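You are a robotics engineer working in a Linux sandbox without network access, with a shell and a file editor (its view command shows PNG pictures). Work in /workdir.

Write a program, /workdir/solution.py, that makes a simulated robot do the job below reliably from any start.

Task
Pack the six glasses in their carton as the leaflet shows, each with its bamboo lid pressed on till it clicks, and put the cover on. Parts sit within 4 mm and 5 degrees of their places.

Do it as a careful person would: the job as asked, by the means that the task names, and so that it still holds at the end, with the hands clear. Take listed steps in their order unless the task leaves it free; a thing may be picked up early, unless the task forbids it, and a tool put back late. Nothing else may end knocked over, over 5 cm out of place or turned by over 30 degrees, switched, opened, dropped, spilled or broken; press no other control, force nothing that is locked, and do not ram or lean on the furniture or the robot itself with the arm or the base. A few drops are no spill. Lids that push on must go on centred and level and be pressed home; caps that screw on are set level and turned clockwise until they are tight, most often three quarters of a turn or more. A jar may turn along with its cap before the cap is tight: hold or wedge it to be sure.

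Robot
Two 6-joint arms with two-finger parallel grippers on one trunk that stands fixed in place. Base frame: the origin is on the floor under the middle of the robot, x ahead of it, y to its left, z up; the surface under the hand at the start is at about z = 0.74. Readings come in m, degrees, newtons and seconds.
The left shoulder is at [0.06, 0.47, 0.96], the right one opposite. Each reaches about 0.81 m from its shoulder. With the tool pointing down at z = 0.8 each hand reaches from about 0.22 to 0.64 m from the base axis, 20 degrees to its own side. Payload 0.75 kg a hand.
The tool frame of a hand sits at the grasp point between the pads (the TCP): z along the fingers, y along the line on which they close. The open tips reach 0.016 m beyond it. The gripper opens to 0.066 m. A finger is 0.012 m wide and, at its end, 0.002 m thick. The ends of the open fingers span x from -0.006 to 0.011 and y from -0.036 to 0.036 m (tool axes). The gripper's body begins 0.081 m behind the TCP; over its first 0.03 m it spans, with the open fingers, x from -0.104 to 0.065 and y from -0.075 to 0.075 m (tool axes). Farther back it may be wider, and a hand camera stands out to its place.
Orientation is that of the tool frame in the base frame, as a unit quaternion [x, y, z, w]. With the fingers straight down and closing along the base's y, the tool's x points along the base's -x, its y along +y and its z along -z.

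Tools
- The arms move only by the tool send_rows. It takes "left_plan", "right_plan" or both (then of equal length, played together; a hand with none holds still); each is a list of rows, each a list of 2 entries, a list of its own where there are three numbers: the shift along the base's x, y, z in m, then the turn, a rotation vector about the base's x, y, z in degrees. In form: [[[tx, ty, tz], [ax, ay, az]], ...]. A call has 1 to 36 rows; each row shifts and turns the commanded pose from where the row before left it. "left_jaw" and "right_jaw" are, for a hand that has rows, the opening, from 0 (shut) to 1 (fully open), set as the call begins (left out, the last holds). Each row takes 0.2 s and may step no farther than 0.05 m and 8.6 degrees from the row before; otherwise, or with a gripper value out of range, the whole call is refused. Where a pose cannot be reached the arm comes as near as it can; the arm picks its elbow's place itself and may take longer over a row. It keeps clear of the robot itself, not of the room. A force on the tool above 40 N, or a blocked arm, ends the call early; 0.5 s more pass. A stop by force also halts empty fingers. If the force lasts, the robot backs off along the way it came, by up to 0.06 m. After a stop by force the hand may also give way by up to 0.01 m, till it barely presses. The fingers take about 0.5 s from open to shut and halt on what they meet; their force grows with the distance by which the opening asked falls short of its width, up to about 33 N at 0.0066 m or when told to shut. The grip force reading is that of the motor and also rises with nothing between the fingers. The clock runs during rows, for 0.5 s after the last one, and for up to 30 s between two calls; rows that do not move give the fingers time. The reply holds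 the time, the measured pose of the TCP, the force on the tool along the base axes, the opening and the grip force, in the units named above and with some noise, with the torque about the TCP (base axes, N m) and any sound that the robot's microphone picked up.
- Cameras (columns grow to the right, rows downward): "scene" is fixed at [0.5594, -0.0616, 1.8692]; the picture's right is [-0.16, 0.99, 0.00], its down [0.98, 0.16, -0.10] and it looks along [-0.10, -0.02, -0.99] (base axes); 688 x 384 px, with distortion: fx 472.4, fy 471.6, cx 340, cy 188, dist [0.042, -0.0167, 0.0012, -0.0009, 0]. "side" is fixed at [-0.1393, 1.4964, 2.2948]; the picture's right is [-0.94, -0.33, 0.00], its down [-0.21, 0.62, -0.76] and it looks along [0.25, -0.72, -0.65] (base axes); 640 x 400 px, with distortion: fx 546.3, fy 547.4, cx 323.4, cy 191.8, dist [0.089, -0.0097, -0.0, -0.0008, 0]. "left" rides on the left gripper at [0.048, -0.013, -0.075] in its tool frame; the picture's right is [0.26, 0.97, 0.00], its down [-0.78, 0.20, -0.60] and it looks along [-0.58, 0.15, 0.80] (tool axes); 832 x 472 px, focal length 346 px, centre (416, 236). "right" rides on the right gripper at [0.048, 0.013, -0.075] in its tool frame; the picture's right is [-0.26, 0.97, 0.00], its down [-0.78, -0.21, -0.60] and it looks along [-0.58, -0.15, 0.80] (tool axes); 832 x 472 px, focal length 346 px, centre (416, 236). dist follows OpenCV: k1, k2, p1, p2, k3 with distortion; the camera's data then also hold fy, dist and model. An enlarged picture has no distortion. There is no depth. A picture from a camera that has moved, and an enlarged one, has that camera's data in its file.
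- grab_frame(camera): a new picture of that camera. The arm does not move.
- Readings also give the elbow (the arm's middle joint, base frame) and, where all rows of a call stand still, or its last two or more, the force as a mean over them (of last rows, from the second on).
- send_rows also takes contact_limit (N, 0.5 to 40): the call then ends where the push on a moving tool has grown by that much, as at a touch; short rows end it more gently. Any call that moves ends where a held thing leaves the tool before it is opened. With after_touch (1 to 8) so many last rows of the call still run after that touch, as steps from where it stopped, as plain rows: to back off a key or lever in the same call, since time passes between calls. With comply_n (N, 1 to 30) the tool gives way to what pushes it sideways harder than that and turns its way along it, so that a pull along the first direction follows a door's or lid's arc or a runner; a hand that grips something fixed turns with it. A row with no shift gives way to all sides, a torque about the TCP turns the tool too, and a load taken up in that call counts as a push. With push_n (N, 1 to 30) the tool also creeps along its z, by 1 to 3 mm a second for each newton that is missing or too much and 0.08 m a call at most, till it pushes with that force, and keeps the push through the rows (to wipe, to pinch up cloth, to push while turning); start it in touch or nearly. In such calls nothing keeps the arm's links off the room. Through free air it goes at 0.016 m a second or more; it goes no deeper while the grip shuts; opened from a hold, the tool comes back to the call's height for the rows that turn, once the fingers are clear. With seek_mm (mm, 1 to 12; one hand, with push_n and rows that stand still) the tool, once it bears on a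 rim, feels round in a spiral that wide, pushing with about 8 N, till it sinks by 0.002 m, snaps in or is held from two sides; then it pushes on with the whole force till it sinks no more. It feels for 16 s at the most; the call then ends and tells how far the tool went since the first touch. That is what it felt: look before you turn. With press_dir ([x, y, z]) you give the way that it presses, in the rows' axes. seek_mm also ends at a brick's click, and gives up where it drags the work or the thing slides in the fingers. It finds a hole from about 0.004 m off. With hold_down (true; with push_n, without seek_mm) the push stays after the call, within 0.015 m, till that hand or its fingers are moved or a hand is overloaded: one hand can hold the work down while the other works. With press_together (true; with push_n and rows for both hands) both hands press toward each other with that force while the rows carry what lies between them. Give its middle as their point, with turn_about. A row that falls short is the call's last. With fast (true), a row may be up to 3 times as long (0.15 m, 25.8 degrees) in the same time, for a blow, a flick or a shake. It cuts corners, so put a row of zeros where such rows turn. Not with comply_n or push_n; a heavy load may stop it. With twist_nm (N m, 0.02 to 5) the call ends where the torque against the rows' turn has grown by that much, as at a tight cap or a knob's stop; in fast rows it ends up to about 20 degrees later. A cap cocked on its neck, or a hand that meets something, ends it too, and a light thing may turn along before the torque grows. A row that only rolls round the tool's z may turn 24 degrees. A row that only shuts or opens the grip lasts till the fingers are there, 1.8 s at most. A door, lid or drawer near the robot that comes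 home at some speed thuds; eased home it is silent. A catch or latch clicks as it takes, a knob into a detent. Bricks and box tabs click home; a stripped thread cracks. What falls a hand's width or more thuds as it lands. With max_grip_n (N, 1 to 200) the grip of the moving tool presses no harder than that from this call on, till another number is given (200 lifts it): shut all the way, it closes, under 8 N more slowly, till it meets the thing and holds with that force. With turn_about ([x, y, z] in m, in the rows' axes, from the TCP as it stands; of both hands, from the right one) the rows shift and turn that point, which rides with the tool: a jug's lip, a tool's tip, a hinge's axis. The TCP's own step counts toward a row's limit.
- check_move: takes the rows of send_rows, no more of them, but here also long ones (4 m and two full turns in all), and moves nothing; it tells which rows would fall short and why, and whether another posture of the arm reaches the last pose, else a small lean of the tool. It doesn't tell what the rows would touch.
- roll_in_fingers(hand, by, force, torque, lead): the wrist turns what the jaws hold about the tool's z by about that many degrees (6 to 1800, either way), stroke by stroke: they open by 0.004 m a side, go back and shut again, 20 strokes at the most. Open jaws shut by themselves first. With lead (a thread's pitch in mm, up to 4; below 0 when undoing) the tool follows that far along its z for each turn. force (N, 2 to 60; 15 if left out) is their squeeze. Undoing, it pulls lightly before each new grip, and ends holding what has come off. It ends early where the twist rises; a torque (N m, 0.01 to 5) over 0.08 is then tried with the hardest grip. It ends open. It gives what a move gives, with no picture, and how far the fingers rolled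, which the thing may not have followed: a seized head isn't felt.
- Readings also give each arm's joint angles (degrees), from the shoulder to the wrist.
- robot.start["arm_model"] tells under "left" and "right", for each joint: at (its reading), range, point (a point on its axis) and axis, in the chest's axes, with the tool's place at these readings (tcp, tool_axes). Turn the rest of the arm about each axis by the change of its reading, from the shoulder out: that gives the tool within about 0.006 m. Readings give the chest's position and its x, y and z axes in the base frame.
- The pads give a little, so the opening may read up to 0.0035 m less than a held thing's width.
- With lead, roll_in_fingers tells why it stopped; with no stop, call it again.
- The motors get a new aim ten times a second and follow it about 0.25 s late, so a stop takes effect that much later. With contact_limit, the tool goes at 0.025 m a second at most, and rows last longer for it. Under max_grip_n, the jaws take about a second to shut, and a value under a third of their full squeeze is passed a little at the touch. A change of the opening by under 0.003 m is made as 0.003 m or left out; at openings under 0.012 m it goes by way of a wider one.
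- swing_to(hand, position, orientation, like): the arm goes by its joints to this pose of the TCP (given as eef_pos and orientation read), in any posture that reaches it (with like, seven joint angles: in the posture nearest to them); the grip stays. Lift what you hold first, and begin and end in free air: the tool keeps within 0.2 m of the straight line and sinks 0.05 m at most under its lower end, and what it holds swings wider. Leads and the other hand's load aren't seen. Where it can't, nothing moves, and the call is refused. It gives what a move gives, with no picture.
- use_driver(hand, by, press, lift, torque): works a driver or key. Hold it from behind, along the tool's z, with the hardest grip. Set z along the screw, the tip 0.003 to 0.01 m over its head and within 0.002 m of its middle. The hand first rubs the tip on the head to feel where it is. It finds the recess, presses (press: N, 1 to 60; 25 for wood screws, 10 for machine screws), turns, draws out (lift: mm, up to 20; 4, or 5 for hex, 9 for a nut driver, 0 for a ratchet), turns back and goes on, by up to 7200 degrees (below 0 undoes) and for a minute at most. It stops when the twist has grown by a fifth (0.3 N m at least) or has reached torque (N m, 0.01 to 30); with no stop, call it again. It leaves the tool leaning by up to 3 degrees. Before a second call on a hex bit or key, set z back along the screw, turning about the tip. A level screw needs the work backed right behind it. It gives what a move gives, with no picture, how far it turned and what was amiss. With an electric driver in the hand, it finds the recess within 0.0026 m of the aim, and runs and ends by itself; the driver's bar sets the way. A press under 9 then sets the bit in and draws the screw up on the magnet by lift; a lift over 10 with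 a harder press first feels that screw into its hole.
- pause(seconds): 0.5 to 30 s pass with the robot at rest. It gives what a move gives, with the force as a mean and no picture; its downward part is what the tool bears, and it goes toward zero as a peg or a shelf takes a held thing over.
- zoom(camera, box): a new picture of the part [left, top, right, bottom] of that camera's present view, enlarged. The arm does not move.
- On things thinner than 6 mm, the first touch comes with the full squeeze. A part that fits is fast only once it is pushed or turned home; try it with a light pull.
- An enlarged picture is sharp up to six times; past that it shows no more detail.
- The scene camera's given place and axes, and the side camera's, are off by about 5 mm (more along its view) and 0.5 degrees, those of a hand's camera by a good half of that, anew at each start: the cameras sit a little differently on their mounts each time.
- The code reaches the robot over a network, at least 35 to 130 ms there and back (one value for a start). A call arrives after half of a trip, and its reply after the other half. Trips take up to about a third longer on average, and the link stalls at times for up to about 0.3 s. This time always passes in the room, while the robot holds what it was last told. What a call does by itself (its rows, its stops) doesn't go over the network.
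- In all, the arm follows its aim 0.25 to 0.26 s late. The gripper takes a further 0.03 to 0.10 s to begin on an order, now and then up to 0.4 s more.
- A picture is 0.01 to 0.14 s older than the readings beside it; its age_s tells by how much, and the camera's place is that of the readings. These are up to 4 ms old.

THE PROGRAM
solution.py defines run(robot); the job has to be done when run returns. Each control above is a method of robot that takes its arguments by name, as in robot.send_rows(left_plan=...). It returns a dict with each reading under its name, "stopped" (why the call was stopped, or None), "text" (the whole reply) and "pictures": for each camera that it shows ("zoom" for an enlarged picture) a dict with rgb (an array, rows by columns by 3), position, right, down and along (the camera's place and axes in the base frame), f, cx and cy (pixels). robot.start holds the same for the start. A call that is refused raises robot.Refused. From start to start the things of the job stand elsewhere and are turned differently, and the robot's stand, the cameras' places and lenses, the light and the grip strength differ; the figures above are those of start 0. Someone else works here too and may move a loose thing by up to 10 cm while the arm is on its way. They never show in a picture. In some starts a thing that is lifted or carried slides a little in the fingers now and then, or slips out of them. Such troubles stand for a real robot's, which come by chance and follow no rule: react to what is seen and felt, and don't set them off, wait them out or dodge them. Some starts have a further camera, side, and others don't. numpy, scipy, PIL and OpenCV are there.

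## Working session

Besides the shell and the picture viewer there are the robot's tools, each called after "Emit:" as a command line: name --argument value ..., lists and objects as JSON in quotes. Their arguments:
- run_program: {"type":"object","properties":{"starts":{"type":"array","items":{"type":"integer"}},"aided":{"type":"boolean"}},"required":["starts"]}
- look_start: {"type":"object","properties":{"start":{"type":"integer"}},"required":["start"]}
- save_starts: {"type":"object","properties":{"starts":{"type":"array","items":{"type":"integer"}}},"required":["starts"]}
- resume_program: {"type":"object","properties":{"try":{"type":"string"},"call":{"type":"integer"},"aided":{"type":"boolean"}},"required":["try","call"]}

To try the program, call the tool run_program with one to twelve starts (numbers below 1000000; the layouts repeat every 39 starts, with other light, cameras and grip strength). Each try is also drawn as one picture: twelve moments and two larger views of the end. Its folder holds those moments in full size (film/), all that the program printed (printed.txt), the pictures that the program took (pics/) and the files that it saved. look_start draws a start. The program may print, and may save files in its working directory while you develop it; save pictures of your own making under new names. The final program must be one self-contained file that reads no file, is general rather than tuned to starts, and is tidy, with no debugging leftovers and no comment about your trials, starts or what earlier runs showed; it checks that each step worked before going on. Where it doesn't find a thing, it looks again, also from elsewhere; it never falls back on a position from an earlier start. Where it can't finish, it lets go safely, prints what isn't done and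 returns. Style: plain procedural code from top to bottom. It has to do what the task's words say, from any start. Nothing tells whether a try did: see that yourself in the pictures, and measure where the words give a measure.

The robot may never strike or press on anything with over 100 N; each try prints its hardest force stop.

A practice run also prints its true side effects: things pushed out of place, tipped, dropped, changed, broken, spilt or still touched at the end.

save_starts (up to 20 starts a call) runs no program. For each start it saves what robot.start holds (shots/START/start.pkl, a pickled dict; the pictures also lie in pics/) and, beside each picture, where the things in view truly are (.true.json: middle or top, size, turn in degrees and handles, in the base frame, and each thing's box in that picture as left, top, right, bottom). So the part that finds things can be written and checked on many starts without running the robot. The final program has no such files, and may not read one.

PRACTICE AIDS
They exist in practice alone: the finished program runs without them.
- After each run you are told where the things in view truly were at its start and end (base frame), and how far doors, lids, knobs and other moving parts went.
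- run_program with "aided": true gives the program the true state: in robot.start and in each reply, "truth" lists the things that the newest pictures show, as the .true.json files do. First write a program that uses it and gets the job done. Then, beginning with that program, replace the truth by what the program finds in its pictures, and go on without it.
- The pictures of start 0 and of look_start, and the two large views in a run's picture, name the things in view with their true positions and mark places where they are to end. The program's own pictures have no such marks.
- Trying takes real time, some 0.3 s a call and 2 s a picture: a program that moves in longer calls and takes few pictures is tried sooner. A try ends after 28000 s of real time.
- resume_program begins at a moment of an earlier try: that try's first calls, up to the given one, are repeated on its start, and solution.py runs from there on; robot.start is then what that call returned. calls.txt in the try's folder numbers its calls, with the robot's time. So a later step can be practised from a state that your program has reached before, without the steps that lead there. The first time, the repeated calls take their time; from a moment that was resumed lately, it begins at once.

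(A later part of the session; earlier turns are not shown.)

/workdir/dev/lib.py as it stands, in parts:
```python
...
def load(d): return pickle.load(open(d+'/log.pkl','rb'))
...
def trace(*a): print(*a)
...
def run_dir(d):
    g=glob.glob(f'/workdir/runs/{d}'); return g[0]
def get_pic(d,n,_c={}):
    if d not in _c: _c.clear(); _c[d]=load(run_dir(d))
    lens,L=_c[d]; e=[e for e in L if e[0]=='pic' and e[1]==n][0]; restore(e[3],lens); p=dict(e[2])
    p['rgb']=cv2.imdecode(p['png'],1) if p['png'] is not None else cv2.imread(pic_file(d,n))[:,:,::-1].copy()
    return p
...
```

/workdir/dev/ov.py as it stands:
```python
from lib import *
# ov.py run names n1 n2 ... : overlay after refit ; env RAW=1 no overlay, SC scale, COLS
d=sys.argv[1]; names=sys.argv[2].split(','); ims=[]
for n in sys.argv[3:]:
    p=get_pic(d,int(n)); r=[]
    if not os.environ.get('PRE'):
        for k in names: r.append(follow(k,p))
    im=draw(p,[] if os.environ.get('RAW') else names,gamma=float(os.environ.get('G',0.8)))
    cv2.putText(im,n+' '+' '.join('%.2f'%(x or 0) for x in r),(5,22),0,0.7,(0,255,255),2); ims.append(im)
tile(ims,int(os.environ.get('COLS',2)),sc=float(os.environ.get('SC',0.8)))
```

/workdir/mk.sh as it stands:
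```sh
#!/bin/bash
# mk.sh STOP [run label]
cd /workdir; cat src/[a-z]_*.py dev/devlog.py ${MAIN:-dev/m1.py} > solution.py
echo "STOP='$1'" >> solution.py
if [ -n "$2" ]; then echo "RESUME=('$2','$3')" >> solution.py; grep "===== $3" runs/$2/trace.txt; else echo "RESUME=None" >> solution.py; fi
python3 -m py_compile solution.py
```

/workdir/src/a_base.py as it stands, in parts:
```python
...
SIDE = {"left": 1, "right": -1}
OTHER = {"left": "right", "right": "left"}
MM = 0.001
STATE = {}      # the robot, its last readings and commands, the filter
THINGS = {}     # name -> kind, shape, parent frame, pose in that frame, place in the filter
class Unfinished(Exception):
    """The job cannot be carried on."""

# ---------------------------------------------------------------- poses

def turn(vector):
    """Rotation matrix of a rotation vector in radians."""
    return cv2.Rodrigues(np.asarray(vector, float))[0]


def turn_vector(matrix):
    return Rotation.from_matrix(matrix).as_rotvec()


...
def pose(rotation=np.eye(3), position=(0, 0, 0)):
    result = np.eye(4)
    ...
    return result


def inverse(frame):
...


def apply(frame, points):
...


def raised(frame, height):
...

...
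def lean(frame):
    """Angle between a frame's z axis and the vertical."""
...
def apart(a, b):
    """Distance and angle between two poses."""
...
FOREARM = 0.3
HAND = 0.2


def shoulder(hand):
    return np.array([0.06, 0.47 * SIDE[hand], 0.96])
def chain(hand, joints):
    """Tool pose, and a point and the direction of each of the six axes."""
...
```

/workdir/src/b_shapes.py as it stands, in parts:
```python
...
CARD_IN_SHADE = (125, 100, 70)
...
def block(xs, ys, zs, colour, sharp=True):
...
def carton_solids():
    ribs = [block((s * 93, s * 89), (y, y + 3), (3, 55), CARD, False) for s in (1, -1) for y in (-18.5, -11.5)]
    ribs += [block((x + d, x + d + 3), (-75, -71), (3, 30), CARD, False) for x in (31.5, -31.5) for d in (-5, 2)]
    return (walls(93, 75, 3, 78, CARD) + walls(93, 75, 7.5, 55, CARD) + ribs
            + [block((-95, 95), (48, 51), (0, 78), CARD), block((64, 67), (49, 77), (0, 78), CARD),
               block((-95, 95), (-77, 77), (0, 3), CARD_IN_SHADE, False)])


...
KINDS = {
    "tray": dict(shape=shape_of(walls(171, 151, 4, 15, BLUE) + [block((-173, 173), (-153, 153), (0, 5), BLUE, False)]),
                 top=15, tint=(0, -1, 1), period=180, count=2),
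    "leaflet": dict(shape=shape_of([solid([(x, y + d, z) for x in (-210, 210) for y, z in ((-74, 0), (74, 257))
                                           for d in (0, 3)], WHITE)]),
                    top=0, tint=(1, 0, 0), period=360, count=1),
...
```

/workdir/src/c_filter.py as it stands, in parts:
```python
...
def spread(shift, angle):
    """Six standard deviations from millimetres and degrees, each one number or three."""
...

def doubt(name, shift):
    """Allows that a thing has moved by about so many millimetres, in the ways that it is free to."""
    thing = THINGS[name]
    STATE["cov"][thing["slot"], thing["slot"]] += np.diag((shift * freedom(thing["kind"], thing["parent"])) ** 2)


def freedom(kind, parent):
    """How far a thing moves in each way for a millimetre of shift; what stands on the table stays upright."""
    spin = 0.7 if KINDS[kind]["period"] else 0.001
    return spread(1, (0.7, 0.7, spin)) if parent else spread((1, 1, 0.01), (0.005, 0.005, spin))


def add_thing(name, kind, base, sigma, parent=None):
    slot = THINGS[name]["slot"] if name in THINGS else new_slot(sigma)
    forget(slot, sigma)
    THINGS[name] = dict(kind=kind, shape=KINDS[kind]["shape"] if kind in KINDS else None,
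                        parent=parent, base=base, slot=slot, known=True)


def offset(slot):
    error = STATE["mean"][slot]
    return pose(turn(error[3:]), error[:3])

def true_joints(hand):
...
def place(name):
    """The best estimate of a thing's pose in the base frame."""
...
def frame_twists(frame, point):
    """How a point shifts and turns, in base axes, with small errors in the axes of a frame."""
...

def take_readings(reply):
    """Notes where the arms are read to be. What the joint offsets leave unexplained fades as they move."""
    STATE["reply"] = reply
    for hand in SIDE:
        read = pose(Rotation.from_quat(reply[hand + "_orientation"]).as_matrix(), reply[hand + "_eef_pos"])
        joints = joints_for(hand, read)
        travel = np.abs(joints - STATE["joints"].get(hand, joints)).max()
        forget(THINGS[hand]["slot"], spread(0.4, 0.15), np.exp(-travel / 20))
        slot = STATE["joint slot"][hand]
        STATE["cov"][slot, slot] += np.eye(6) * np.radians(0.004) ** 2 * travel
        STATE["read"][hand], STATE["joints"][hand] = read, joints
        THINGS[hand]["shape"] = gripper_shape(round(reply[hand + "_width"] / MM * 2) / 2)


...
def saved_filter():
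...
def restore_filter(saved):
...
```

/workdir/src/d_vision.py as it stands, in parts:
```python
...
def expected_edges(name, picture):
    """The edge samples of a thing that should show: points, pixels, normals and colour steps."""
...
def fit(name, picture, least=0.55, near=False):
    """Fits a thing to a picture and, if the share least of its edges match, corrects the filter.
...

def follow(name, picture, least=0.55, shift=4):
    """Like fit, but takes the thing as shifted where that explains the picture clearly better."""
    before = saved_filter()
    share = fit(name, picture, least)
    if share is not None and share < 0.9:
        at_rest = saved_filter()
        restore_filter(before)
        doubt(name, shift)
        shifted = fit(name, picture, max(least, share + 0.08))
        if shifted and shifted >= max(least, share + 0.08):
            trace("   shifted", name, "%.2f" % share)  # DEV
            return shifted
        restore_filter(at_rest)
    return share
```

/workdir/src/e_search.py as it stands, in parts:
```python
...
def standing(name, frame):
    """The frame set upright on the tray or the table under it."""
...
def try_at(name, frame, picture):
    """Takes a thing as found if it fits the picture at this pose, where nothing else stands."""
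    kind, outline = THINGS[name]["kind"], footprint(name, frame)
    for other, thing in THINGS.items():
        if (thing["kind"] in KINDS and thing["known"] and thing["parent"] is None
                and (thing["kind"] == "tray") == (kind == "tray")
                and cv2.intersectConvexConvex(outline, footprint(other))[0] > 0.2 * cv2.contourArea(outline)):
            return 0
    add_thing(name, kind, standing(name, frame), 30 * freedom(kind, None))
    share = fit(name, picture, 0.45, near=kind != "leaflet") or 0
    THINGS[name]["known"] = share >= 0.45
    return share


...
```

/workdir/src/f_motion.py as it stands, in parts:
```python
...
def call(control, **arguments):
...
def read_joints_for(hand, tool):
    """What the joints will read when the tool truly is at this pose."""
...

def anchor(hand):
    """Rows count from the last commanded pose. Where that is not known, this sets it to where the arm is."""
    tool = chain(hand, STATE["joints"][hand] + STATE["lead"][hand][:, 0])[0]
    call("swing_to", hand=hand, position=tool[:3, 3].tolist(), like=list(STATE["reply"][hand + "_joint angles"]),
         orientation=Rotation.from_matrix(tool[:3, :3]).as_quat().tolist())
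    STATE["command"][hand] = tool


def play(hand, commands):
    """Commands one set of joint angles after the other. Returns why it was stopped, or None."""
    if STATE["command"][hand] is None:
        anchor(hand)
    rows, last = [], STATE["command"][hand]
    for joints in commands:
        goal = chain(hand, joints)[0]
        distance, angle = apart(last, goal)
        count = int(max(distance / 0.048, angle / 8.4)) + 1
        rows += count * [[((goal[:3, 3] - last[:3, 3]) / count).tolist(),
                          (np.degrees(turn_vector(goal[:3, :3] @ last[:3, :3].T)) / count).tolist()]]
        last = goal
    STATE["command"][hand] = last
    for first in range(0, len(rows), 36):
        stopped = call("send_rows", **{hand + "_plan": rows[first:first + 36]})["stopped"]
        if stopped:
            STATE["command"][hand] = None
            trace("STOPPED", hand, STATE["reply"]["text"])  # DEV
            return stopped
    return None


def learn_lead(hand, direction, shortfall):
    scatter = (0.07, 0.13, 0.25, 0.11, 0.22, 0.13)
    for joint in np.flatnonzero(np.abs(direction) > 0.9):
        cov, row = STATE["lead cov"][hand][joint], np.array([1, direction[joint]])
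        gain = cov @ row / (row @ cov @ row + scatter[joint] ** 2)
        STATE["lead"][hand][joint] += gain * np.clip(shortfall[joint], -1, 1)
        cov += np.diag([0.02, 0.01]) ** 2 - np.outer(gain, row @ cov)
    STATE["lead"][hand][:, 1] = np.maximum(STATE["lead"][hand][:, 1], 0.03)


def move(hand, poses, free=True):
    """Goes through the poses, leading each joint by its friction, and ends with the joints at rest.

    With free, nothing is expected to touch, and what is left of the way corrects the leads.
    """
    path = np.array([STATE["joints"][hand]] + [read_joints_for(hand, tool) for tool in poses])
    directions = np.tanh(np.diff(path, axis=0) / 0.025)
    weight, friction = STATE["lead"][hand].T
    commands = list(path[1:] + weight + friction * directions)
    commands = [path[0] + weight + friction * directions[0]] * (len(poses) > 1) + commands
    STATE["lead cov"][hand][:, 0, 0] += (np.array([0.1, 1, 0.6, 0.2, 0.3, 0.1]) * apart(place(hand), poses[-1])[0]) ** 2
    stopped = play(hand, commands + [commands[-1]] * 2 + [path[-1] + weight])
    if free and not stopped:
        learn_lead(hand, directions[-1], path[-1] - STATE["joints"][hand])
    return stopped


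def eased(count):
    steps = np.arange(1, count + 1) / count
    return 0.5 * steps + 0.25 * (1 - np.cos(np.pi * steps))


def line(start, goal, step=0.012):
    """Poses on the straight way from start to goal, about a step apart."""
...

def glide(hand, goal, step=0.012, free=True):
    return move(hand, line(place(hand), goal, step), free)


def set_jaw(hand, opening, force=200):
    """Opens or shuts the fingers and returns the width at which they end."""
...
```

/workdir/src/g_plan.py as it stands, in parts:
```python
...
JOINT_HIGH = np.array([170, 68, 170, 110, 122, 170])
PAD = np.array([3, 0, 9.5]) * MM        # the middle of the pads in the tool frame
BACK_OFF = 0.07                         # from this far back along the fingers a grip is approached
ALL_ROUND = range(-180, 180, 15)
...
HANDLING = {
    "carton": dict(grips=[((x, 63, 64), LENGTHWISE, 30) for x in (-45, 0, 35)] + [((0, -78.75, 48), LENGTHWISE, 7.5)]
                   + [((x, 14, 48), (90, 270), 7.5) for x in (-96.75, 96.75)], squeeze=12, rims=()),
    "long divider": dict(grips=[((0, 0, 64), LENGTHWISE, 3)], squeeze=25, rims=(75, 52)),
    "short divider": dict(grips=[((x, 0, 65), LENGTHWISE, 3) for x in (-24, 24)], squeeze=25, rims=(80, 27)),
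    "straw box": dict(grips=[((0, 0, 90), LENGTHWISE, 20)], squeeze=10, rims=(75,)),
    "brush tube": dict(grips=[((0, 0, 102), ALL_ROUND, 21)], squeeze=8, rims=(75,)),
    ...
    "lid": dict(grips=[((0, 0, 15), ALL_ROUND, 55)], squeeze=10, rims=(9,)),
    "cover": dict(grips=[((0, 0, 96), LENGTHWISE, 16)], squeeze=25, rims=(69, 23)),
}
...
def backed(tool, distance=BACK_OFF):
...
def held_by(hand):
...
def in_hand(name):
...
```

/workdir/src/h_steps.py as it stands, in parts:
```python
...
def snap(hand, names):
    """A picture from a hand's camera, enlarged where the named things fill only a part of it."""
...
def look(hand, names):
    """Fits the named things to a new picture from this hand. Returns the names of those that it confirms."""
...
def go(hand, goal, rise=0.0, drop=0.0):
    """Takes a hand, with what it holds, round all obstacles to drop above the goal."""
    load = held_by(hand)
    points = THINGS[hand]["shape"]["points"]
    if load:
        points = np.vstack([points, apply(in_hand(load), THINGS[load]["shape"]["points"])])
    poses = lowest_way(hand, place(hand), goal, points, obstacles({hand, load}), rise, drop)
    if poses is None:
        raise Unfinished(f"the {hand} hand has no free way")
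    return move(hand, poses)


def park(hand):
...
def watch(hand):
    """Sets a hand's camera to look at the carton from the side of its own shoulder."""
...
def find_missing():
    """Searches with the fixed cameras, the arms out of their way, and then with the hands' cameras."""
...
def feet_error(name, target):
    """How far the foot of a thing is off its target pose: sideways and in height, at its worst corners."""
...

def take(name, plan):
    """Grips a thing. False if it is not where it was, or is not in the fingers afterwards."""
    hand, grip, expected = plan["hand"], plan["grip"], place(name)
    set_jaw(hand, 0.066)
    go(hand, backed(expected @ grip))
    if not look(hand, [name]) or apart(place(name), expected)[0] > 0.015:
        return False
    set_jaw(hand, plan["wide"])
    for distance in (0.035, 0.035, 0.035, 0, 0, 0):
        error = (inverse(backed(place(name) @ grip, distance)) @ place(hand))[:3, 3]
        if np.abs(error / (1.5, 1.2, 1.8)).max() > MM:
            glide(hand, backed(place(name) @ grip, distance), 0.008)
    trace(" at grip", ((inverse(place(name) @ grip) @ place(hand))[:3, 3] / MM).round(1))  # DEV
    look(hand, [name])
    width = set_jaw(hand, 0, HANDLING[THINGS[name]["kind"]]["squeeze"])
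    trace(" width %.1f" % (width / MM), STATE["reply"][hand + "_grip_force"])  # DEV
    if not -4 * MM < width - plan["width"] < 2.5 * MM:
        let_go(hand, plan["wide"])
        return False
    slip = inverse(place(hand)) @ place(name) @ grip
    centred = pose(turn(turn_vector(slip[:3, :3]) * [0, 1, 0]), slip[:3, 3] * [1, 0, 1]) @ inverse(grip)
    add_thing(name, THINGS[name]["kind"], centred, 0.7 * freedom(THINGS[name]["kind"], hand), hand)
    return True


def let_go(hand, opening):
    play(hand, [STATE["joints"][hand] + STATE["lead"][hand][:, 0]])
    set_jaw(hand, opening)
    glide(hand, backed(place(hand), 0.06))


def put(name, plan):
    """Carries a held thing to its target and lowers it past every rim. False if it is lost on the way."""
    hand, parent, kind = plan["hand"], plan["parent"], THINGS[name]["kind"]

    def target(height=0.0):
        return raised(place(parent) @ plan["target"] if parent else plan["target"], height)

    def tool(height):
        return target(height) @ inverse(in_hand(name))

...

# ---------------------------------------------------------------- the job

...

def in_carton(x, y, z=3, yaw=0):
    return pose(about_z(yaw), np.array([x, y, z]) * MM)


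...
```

View /workdir/v/a.png

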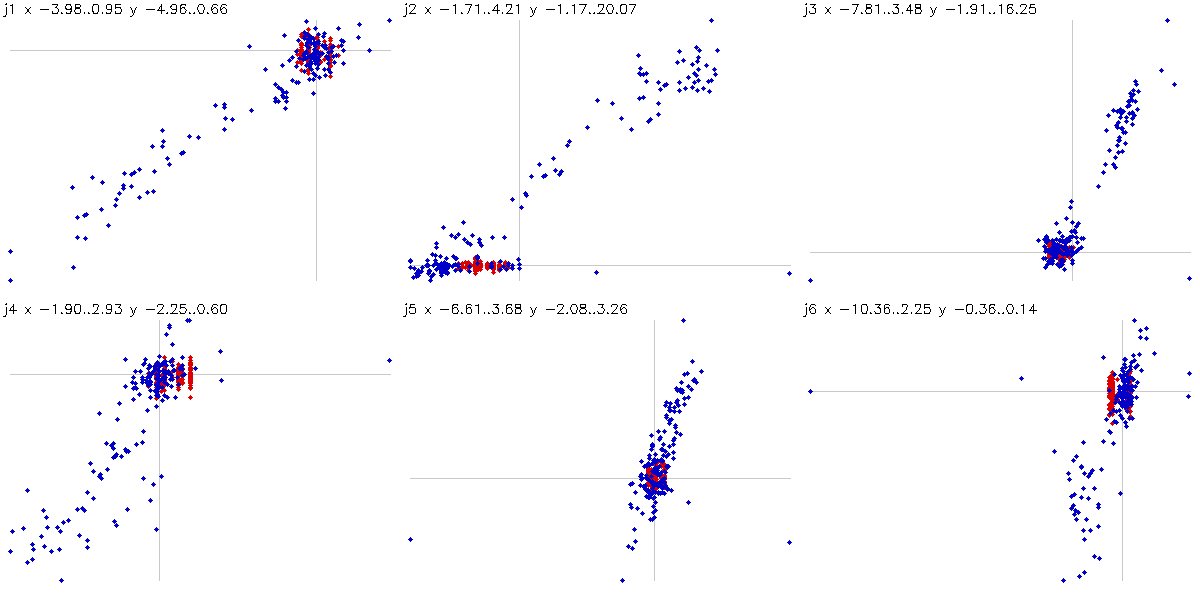

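```bash
cd /workdir; python3 - <<'E'
s=open('src/c_filter.py').read()
a=s.index('def doubt('); b=s.index('def add_thing')
s=s[:a]+s[b:]
s=s.replace('''def take_readings(''','''def doubt(name, shift):
    """Allows that a thing has moved by about so many millimetres, in the ways that it is free to."""
    thing = THINGS[name]
    spin = 0.7 if KINDS[thing["kind"]]["period"] else 0.001
    if thing["parent"] in SIDE:
        origin = thing["base"][:3, 3]
        ways = (frame_twists(thing["base"], origin).T @ frame_twists(pose(position=PAD), origin)
                * spread((1, 0.08, 1), (0.06, 0.7, 0.06)))
    elif thing["parent"] is None or thing["kind"] == "glass":
        ways = np.diag(spread((1, 1, 0.01), (0.005, 0.005, spin)))
    else:
        ways = np.diag(spread(1, (0.7, 0.7, spin)))
    STATE["cov"][thing["slot"], thing["slot"]] += shift ** 2 * ways @ ways.T


def reset(name, frame, parent, shift):
    """Drops what was known of a thing: it is at this pose in the frame of parent, give or take the shift."""
    add_thing(name, THINGS[name]["kind"], frame, spread(0.15, (0.1, 0.1, 0.1)), parent)
    doubt(name, shift)


def take_readings(''')
open('src/c_filter.py','w').write(s)
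s=open('src/a_base.py').read()
s=s.replace('''HAND = 0.2
''','''HAND = 0.2
PAD = np.array([3, 0, 9.5]) * MM        # the middle of the pads in the tool frame
STIFFNESS = np.array([1.2, 3.6, 4.6, 1.25, 2.3, 0.2])      # of the joints, in N m per degree
''')
open('src/a_base.py','w').write(s)
s=open('src/g_plan.py').read()
s=s.replace('''PAD = np.array([3, 0, 9.5]) * MM        # the middle of the pads in the tool frame
''','')
open('src/g_plan.py','w').write(s)
s=open('src/e_search.py').read()
s=s.replace('''add_thing(name, kind, standing(name, frame), 30 * freedom(kind, None))''','''reset(name, standing(name, frame), None, 30)''')
open('src/e_search.py','w').write(s)
E
cat > dev/rp.py <<'E'
from lib import *
# replay: run name first last [others]
d,name,a,b=sys.argv[1],sys.argv[2],int(sys.argv[3]),int(sys.argv[4])
p=get_pic(d,a); lens,L=load(run_dir(d)); t=THINGS[name]; reset(name,t['base'],t['parent'],0.7); base=t['base'].copy()
for e in L:
    if not a<=e[1]<=b: continue
    if e[0]=='call': take_readings(e[4])
    else:
        keep=dict(STATE),{n:dict(t) for n,t in THINGS.items()}; p=get_pic(d,e[1]); STATE.update(keep[0]); THINGS.update(keep[1])
        c=follow('carton',p); doubt(name,0.15); s=follow(name,p); lf=STATE['last fit']
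        dl=in_hand(name)@inverse(base); print(e[1],p['camera'],c and round(c,2),s and round(s,2),'n %d sur %.1f'%(lf[0],lf[2]),'pad shift',(apply(dl,PAD)-PAD)*1e3,'rot',np.degrees(turn_vector(dl[:3,:3])))
E
cd dev; python3 rp.py 015_start7 "short divider 1" 119 134; python3 rp.py 015_start7 "long divider" 74 101
```

```text
119 right camera None 0.96 n 82 sur 4.4 pad shift [-0.123  0.017 -0.402] rot [ 0.127 -0.22   0.014]
   shifted short divider 1 0.56
122 left camera 0.88 0.8 n 99 sur 1.7 pad shift [-0.698 -0.007  0.226] rot [ 0.161  3.082 -0.067]
   shifted short divider 1 0.63
123 right camera 0.99 0.81 n 32 sur 4.7 pad shift [-7.072  0.454  1.898] rot [0.207 1.97  0.018]
   shifted short divider 1 0.63
125 left camera 0.88 0.88 n 88 sur 3.5 pad shift [-0.877  0.677  0.794] rot [ 0.263  2.835 -0.194]
   shifted short divider 1 0.69
126 right camera 0.96 0.77 n 42 sur 3.1 pad shift [-7.249  0.699  1.356] rot [ 0.389  2.296 -0.035]
   shifted short divider 1 0.53
128 left camera 0.91 0.88 n 91 sur 8.7 pad shift [-1.324  1.02   0.203] rot [-0.02   5.757 -0.296]
   shifted short divider 1 0.61
129 right camera 0.97 0.77 n 33 sur 3.0 pad shift [-6.889  1.052  0.538] rot [-0.255  4.76  -0.221]
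   shifted carton 0.57
   shifted short divider 1 0.58
133 left camera 0.87 0.86 n 87 sur 1.9 pad shift [-2.156  1.224  0.595] rot [-0.185  5.533 -0.354]
134 right camera 0.99 0.64 n 35 sur 5.7 pad shift [-0.075  0.3    0.723] rot [-0.013  5.802 -0.077]
74 right camera None 0.8 n 78 sur 1.8 pad shift [-0.072  0.076 -0.304] rot [ 0.136 -0.033 -0.003]
76 left camera 0.81 0.81 n 206 sur 2.5 pad shift [0.037 0.075 0.292] rot [ 0.123  0.036 -0.   ]
77 right camera 0.99 0.84 n 64 sur 7.3 pad shift [0.609 0.143 1.234] rot [0.145 0.211 0.012]
80 left camera 0.84 0.79 n 183 sur 0.0 pad shift [0.58  0.138 1.331] rot [0.144 0.162 0.02 ]
81 right camera 0.99 0.79 n 64 sur 0.3 pad shift [0.947 0.162 1.539] rot [0.149 0.092 0.032]
83 left camera 0.83 0.83 n 244 sur 3.6 pad shift [1.075 0.168 1.606] rot [0.13  0.026 0.043]
84 right camera 1.0 0.81 n 67 sur 0.1 pad shift [1.094 0.189 1.625] rot [0.135 0.028 0.045]
87 left camera 0.85 0.85 n 216 sur 0.5 pad shift [1.06  0.183 1.796] rot [ 0.121 -0.02   0.052]
88 right camera 1.0 0.82 n 67 sur 0.1 pad shift [1.044 0.184 1.794] rot [ 0.122 -0.038  0.057]
90 left camera 0.81 0.85 n 182 sur 1.0 pad shift [1.077 0.201 1.69 ] rot [ 0.127 -0.049  0.059]
91 right camera 1.0 0.82 n 71 sur 0.3 pad shift [1.037 0.2   1.775] rot [ 0.143 -0.051  0.058]
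   shifted carton 0.05
100 left camera 0.89 0.85 n 252 sur 7.3 pad shift [1.041 0.178 1.769] rot [0.11  0.438 0.071]
101 right camera 0.97 0.32 n 76 sur 2.7 pad shift [1.048 0.175 2.157] rot [0.09  0.429 0.075]
```

```bash
cd /workdir/dev; SC=0.9 python3 ov.py 015_start7 "carton,long divider" 90 100 106 107
```

```text
   shifted carton 0.05
   shifted carton 0.78
```

View /workdir/v/a.png

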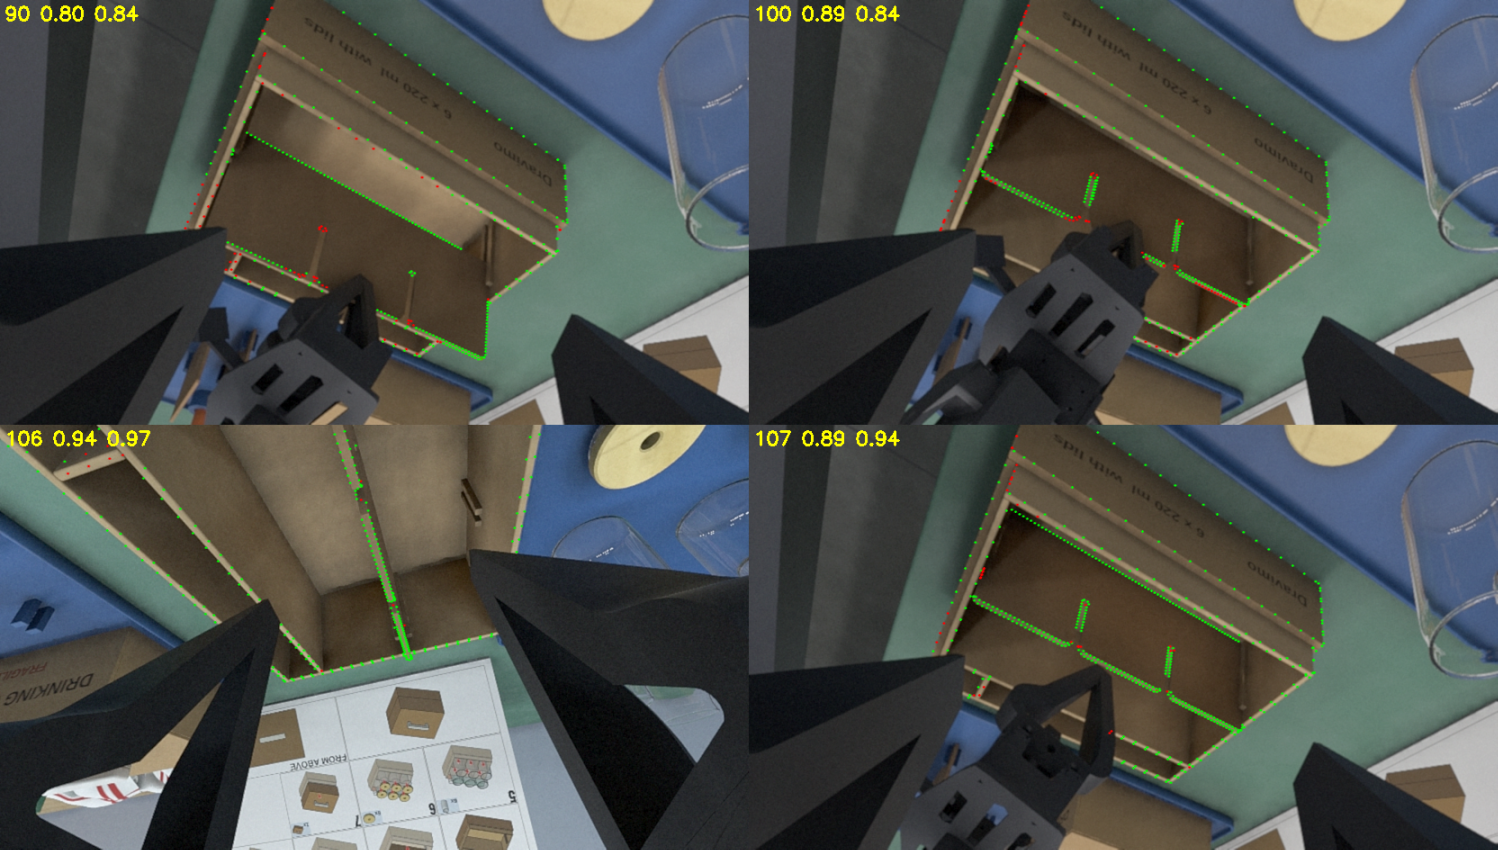

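```bash
cd /workdir; python3 - <<'E'
s=open('src/d_vision.py').read()
a=s.index('def follow(')
s=s[:a]+'''def follow(name, picture, least=0.55, shift=4):
    """Like fit, but takes the thing as shifted where that explains the picture clearly better."""
    before, count = saved_filter(), len(expected_edges(name, picture)[0])
    share = fit(name, picture, least)
    if share is not None and share < 0.88:
        at_rest, better = saved_filter(), max(least, share + 0.06 + 7 / count)
        restore_filter(before)
        doubt(name, shift)
        shifted = fit(name, picture, better)
        if shifted and shifted >= better:
            trace("   shifted", name, "%.2f" % share)  # DEV
            return shifted
        restore_filter(at_rest)
    return share


'''
open('src/d_vision.py','w').write(s)

s=open('src/f_motion.py').read()
a=s.index('def anchor'); b=s.index('def learn_lead')
s=s[:a]+'''def anchor(hand):
    """Rows count from the last commanded pose, so this sets that pose to where the arm is."""
    tool = chain(hand, STATE["joints"][hand] + STATE["lead"][hand][:, 0])[0]
    call("swing_to", hand=hand, position=tool[:3, 3].tolist(), like=list(STATE["reply"][hand + "_joint angles"]),
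         orientation=Rotation.from_matrix(tool[:3, :3]).as_quat().tolist())
    STATE["command"][hand] = tool


def play(hand, commands):
    """Commands one set of joint angles after the other."""
    if STATE["command"][hand] is None:
        anchor(hand)
    rows, last = [], STATE["command"][hand]
    for joints in commands:
        goal = chain(hand, joints)[0]
        distance, angle = apart(last, goal)
        count = int(max(distance / 0.048, angle / 8.4)) + 1
        rows += count * [[((goal[:3, 3] - last[:3, 3]) / count).tolist(),
                          (np.degrees(turn_vector(goal[:3, :3] @ last[:3, :3].T)) / count).tolist()]]
        last = goal
    STATE["command"][hand] = last
    for first in range(0, len(rows), 36):
        stopped = call("send_rows", **{hand + "_plan": rows[first:first + 36]})["stopped"]
        if stopped:
            STATE["command"][hand] = None
            trace("STOPPED", hand, stopped)  # DEV
            raise Mishap(stopped)


'''+s[b:]
a=s.index('def move('); b=s.index('def eased')
s=s[:a]+'''def move(hand, poses, free=True, push=0.0, point=None):
    """Goes through the poses, leading each joint by its friction, and ends with the joints at rest.

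    With free, nothing is expected to touch, and what is left of the way corrects the leads.
    With push, the command runs on by as much as it takes to press straight down at the point with that force.
    """
    path = np.array([STATE["joints"][hand]] + [read_joints_for(hand, tool) for tool in poses])
    if push:
        _, pivots, axes = chain(hand, true_joints(hand))
        torque = np.cross(axes, point - pivots) @ [0, 0, -push]
        path = np.vstack([path, path[-1] + np.outer(eased(2 + int(push / 4)), torque / STIFFNESS)])
    directions = np.tanh(np.diff(path, axis=0) / 0.025)
    weight, friction = STATE["lead"][hand].T
    commands = list(path[1:] + weight + friction * directions)
    commands = [path[0] + weight + friction * directions[0]] * (len(poses) > 1) + commands
    STATE["lead cov"][hand][:, 0, 0] += (np.array([0.1, 1, 0.6, 0.2, 0.3, 0.1]) * apart(place(hand), poses[-1])[0]) ** 2
    play(hand, commands + [commands[-1]] * 2 + [path[-1] + weight])
    if free and not push:
        learn_lead(hand, directions[-1], path[-1] - STATE["joints"][hand])


'''+s[b:]
s=s.replace('''def glide(hand, goal, step=0.012, free=True):
    return move(hand, line(place(hand), goal, step), free)
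''','''def glide(hand, goal, step=0.008, **options):
    move(hand, line(place(hand), goal, step), **options)
''')
open('src/f_motion.py','w').write(s)

s=open('src/a_base.py').read()
s=s.replace('''# ---------------------------------------------------------------- poses''','''class Mishap(Exception):
    """A step has gone wrong, but may be tried again."""


# ---------------------------------------------------------------- poses''')
open('src/a_base.py','w').write(s)

s=open('src/b_shapes.py').read()
s=s.replace("block((-95, 95), (-77, 77), (0, 3), CARD_IN_SHADE","block((-95, 95), (-77, 77), (0, 4), CARD_IN_SHADE")
open('src/b_shapes.py','w').write(s)

s=open('src/g_plan.py').read()
s=s.replace("rims=(75, 52)","rims=(74, 51)").replace("rims=(80, 27)","rims=(80, 26)").replace("rims=(75,)","rims=(74,)").replace("rims=(69, 23)","rims=(70, 23)")
open('src/g_plan.py','w').write(s)

s=open('src/h_steps.py').read()
s=s.replace("    return move(hand, poses)\n","    move(hand, poses)\n").replace("def in_carton(x, y, z=3, yaw=0)","def in_carton(x, y, z=4, yaw=0)")
a=s.index('def take('); b=s.index('# ---------------------------------------------------------------- the job')
s=s[:a]+'''def take(name, plan):
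    """Grips a thing, looking at it on the way in."""
    hand, grip, expected = plan["hand"], plan["grip"], place(name)
    set_jaw(hand, 0.066)
    go(hand, backed(expected @ grip))
    for distance in (0.036, 0):
        if not look(hand, [name]) or apart(place(name), expected)[0] > 0.015:
            raise Mishap(f"the {name} is not where it was")
        if abs(STATE["reply"][hand + "_width"] - plan["wide"]) > 0.004 and distance == 0:
            set_jaw(hand, plan["wide"])
        for _ in range(4):
            glide(hand, backed(place(name) @ grip, distance))
            error = (inverse(backed(place(name) @ grip, distance)) @ place(hand))[:3, 3]
            if np.abs(error / (1.5, 1.2, 1.8)).max() < MM:
                break
    trace(" at grip", ((inverse(place(name) @ grip) @ place(hand))[:3, 3] / MM).round(1))  # DEV
    snap(hand, [name])  # DEV
    width = set_jaw(hand, 0, HANDLING[THINGS[name]["kind"]]["squeeze"])
    trace(" width %.1f" % (width / MM), STATE["reply"][hand + "_grip_force"])  # DEV
    if not -4 * MM < width - plan["width"] < 2.5 * MM:
        let_go(hand, plan["wide"])
        raise Mishap(f"the {name} is not in the fingers")
    slip = inverse(place(hand)) @ place(name) @ grip
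    reset(name, pose(turn(turn_vector(slip[:3, :3]) * [0, 1, 0]), slip[:3, 3] * [1, 0, 1]) @ inverse(grip), hand, 1)


def let_go(hand, opening):
    play(hand, [STATE["joints"][hand] + STATE["lead"][hand][:, 0]])
    set_jaw(hand, opening)
    glide(hand, backed(place(hand), 0.06))


def target_of(plan, height=0.0):
    return raised(place(plan["parent"]) @ plan["target"] if plan["parent"] else plan["target"], height)


def tool_for(name, plan, height):
    """The tool pose that holds the thing at this height over its target."""
    return target_of(plan, height) @ inverse(in_hand(name))


def inspect(name, plan):
    """Looks at a held thing, and where it goes, with both hands' cameras."""
    hand, around = plan["hand"], ["carton"] * bool(plan["parent"])
    doubt(name, 0.2)
    seen = look(hand, around + [name])
    if around:
        seen += look(OTHER[hand], around + [name])
    trace("  off %.1f height %.1f lean %.1f" % (*np.array(feet_error(name, target_of(plan))) / MM, lean(place(name))),  # DEV
          STATE["reply"][hand + "_contact_force"], STATE["reply"][hand + "_width"],  # DEV
          "slip", (apply(in_hand(name) @ plan["grip"], PAD) - PAD) / MM,  # DEV
          np.degrees(turn_vector((in_hand(name) @ plan["grip"])[:3, :3])))  # DEV
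    return seen


def line_up(name, plan, height, free):
    """Brings a held thing right over its target, at this height."""
    for _ in range(6 if free else 3):
        glide(plan["hand"], tool_for(name, plan, height), 0.006, free=free)
        if feet_error(name, target_of(plan))[0] < MM:
            inspect(name, plan)
            if feet_error(name, target_of(plan))[0] < 1.2 * MM:
                return


def lower(name, plan):
    """Lowers a held thing in stages past every rim. Where it is held up, it is lifted and lined up again."""
    rims = np.array(HANDLING[THINGS[name]["kind"]]["rims"]) * MM
    stages = [rims[0] + 5 * MM]
    while stages[-1] > 12 * MM:
        stages.append(max(stages[-1] - 13 * MM, 4 * MM, *(rim + 5 * MM for rim in rims if rim + 6 * MM < stages[-1])))
    stage, blocked, setbacks = 0, False, 0
    while stage < len(stages):
        height = stages[stage]
        if blocked or np.isclose(rims + 5 * MM, height).any():
            line_up(name, plan, height, free=stage == 0)
        else:
            glide(plan["hand"], tool_for(name, plan, height), 0.005, free=False)
            if np.isclose(rims + 5 * MM, stages[stage - 1]).any():
                inspect(name, plan)
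        blocked = feet_error(name, target_of(plan))[1] > height + 5 * MM
        stage, setbacks = max(0, stage - 1) if blocked else stage + 1, setbacks + blocked
        if blocked: trace("  blocked at", height, feet_error(name, target_of(plan)), STATE["reply"][plan["hand"] + "_contact_force"])  # DEV
        if setbacks > 10:
            raise Unfinished(f"the {name} does not go in")


def put(name, plan):
    """Carries a held thing to its target, sets it down and lets go."""
    hand, parent = plan["hand"], plan["parent"]
    glide(hand, raised(place(hand), 0.035), free=False)
    look(hand, [name])
    go(hand, tool_for(name, plan, 0), drop=plan["drop"])
    inspect(name, plan)
    if parent:
        lower(name, plan)
    else:
        glide(hand, tool_for(name, plan, 5 * MM))
    for force in (2, 5, 10, 15) if parent else (1.5,):
        glide(hand, tool_for(name, plan, 0), 0.004, push=force, point=place(name)[:3, 3])
        trace("  push", force, np.array(feet_error(name, target_of(plan))) / MM, STATE["reply"][hand + "_contact_force"])  # DEV
        if feet_error(name, target_of(plan))[1] < 2 * MM:
            break
    inspect(name, plan)
    if parent:
        reset(name, inverse(place(parent)) @ place(name), parent, 1)
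    else:
        reset(name, standing(name, place(name)), None, 2)
    let_go(hand, plan["narrow"])
    set_jaw(hand, 0.066)
    for eye in (hand, OTHER[hand]) if parent else (hand,):
        look(eye, ["carton"] * bool(parent) + [name])
    trace("placed", name, "off %.1f height %.1f lean %.1f" % (*np.array(feet_error(name, target_of(plan))) / MM, lean(place(name))))  # DEV


def carry(name, plan):
    """Makes a planned move. If the thing is not found or is lost, searches for it and returns False."""
    if plan["parent"]:
        watch(OTHER[plan["hand"]])
    else:
        park(OTHER[plan["hand"]])
    try:
        take(name, plan)
        put(name, plan)
        return True
    except Mishap as mishap:
        trace("MISHAP", mishap)  # DEV
        if held_by(plan["hand"]):
            raise Unfinished(str(mishap))
    THINGS[name].update(parent=None, known=False)
    find_missing()
    return False


'''+s[b:]
open('src/h_steps.py','w').write(s)
E
./mk.sh glass2
```

```text
(no output)
```

Emit:
run_program --starts '[7,0,28]'

```text
start 7: the program ran to its end; ended at 526 s after 355 calls; force stops 0; side effects: none; picture: runs/016_start7/film.png
truly, at the start (base frame, m): six-cell carton middle [0.411, -0.017, 0.779], turned -103.0 degrees; small can glass middle [0.463, 0.389, 0.801], turned 91.0 degrees; small can glass middle [0.464, 0.294, 0.801], turned 131.0 degrees; small can glass middle [0.466, 0.199, 0.801], turned 171.0 degrees; small can glass middle [0.549, 0.39, 0.801], turned -149.0 degrees; small can glass middle [0.671, 0.327, 0.796], turned -150.0 degrees; small can glass middle [0.552, 0.201, 0.801], turned -69.0 degrees; long divider middle [0.387, -0.287, 0.785], turned -90.0 degrees; short divider middle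 [0.349, -0.287, 0.785], turned -90.0 degrees; short divider middle [0.311, -0.287, 0.785], turned -90.0 degrees; straw box middle [0.512, -0.434, 0.795], turned 0.0 degrees; brush tube middle [0.352, -0.427, 0.801], turned 90.0 degrees; carton cover middle [0.512, -0.283, 0.796], turned -90.0 degrees; small bamboo lid middle [0.377, 0.388, 0.753], turned 91.0 degrees; small bamboo lid middle [0.378, 0.293, 0.753], turned 146.0 degrees; small bamboo lid middle [0.38, 0.198, 0.753], turned -159.0 degrees
truly, at the end (base frame, m): six-cell carton middle [0.353, 0.014, 0.779], turned -180.0 degrees; small can glass middle [0.463, 0.389, 0.801], turned 91.0 degrees; small can glass middle [0.464, 0.294, 0.801], turned 131.0 degrees; small can glass middle [0.466, 0.199, 0.801], turned 171.0 degrees; small can glass middle [0.549, 0.39, 0.801], turned -149.0 degrees; small can glass middle [0.671, 0.327, 0.796], turned -150.0 degrees; small can glass middle [0.552, 0.201, 0.801], turned -69.0 degrees; long divider middle [0.353, 0.027, 0.784], turned 0.0 degrees; short divider middle [0.321, 0.027, 0.784], turned 90.0 degrees; short divider middle [0.384, 0.027, 0.784], turned 90.0 degrees; straw box middle [0.368, -0.051, 0.794], turned 180.0 degrees; brush tube middle [0.275, -0.049, 0.8], turned -90.0 degrees; carton cover middle [0.513, -0.282, 0.796], turned -90.0 degrees; small bamboo lid middle [0.377, 0.388, 0.753], turned 91.0 degrees; small bamboo lid middle [0.378, 0.293, 0.753], turned 146.0 degrees; small bamboo lid middle [0.38, 0.198, 0.753], turned -159.0 degrees
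UNFINISHED glass0 the glass is not in its place
cpu 32 calls 355

start 0: the program ran to its end; ended at 316 s after 209 calls; force stops 0; side effects: six short is still touched; picture: runs/016_start0/film.png
truly, at the start (base frame, m): six-cell carton middle [0.476, -0.124, 0.779], turned -177.0 degrees; small can glass middle [0.461, 0.271, 0.801], turned 90.0 degrees; small can glass middle [0.462, 0.176, 0.801], turned 130.0 degrees; small can glass middle [0.462, 0.081, 0.801], turned 170.0 degrees; small can glass middle [0.547, 0.271, 0.801], turned -150.0 degrees; small can glass middle [0.721, 0.109, 0.796], turned -178.0 degrees; small can glass middle [0.548, 0.081, 0.801], turned -70.0 degrees; long divider middle [0.385, -0.435, 0.785], turned -90.0 degrees; short divider middle [0.347, -0.435, 0.785], turned -90.0 degrees; short divider middle [0.309, -0.435, 0.785], turned -90.0 degrees; straw box middle [0.51, -0.582, 0.795], turned 0.0 degrees; brush tube middle [0.35, -0.575, 0.801], turned 90.0 degrees; carton cover middle [0.51, -0.43, 0.796], turned -90.0 degrees; small bamboo lid middle [0.375, 0.27, 0.753], turned 90.0 degrees; small bamboo lid middle [0.376, 0.175, 0.753], turned 145.0 degrees; small bamboo lid middle [0.376, 0.08, 0.753], turned -160.0 degrees
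truly, at the end (base frame, m): six-cell carton middle [0.351, -0.132, 0.779], turned -170.0 degrees; small can glass middle [0.461, 0.271, 0.801], turned 90.0 degrees; small can glass middle [0.462, 0.176, 0.801], turned 130.0 degrees; small can glass middle [0.462, 0.081, 0.801], turned 170.0 degrees; small can glass middle [0.547, 0.271, 0.801], turned -150.0 degrees; small can glass middle [0.721, 0.109, 0.796], turned -178.0 degrees; small can glass middle [0.548, 0.081, 0.801], turned -70.0 degrees; long divider middle [0.349, -0.118, 0.784], turned 10.0 degrees; short divider middle [0.32, -0.128, 0.832], turned 100.0 degrees; short divider middle [0.38, -0.113, 0.784], turned 100.0 degrees; straw box middle [0.51, -0.582, 0.795], turned 0.0 degrees; brush tube middle [0.35, -0.575, 0.801], turned 90.0 degrees; carton cover middle [0.51, -0.43, 0.796], turned -90.0 degrees; small bamboo lid middle [0.375, 0.27, 0.753], turned 90.0 degrees; small bamboo lid middle [0.376, 0.175, 0.753], turned 145.0 degrees; small bamboo lid middle [0.376, 0.08, 0.753], turned -160.0 degrees
UNFINISHED short1 the short divider 2 does not go in
cpu 22 calls 209

start 28: the program ran to its end; ended at 590 s after 394 calls; force stops 0; side effects: none; picture: runs/016_start28/film.png
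truly, at the start (base frame, m): six-cell carton middle [0.504, -0.004, 0.779], turned 179.0 degrees; small can glass middle [0.48, 0.412, 0.801], turned 87.0 degrees; small can glass middle [0.476, 0.317, 0.801], turned 127.0 degrees; small can glass middle [0.319, 0.056, 0.796], turned -96.0 degrees; small can glass middle [0.566, 0.408, 0.801], turned -153.0 degrees; small can glass middle [0.705, 0.293, 0.796], turned 151.0 degrees; small can glass middle [0.57, 0.194, 0.801], turned 149.0 degrees; long divider middle [0.385, -0.285, 0.785], turned -90.0 degrees; short divider middle [0.347, -0.285, 0.785], turned -90.0 degrees; short divider middle [0.309, -0.285, 0.785], turned -90.0 degrees; straw box middle [0.51, -0.432, 0.795], turned 0.0 degrees; brush tube middle [0.35, -0.425, 0.801], turned 90.0 degrees; carton cover middle [0.51, -0.28, 0.796], turned -90.0 degrees; small bamboo lid middle [0.394, 0.416, 0.753], turned 87.0 degrees; small bamboo lid middle [0.39, 0.321, 0.753], turned 142.0 degrees; small bamboo lid middle [0.421, 0.228, 0.753], turned -112.0 degrees
truly, at the end (base frame, m): six-cell carton middle [0.352, 0.009, 0.779], turned 179.0 degrees; small can glass middle [0.416, 0.053, 0.8], turned -83.0 degrees; small can glass middle [0.416, -0.009, 0.8], turned 173.0 degrees; small can glass middle [0.5, 0.244, 0.801], turned -96.0 degrees; small can glass middle [0.566, 0.408, 0.801], turned -153.0 degrees; small can glass middle [0.705, 0.293, 0.796], turned 151.0 degrees; small can glass middle [0.57, 0.194, 0.801], turned 149.0 degrees; long divider middle [0.353, 0.022, 0.784], turned -1.0 degrees; short divider middle [0.321, 0.023, 0.784], turned 89.0 degrees; short divider middle [0.384, 0.022, 0.784], turned 89.0 degrees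; straw box middle [0.365, -0.055, 0.794], turned 179.0 degrees; brush tube middle [0.271, -0.053, 0.8], turned -91.0 degrees; carton cover middle [0.51, -0.28, 0.796], turned -90.0 degrees; small bamboo lid middle [0.394, 0.416, 0.753], turned 87.0 degrees; small bamboo lid middle [0.39, 0.321, 0.753], turned 142.0 degrees; small bamboo lid middle [0.421, 0.228, 0.753], turned -112.0 degrees
cpu 33 calls 394
```

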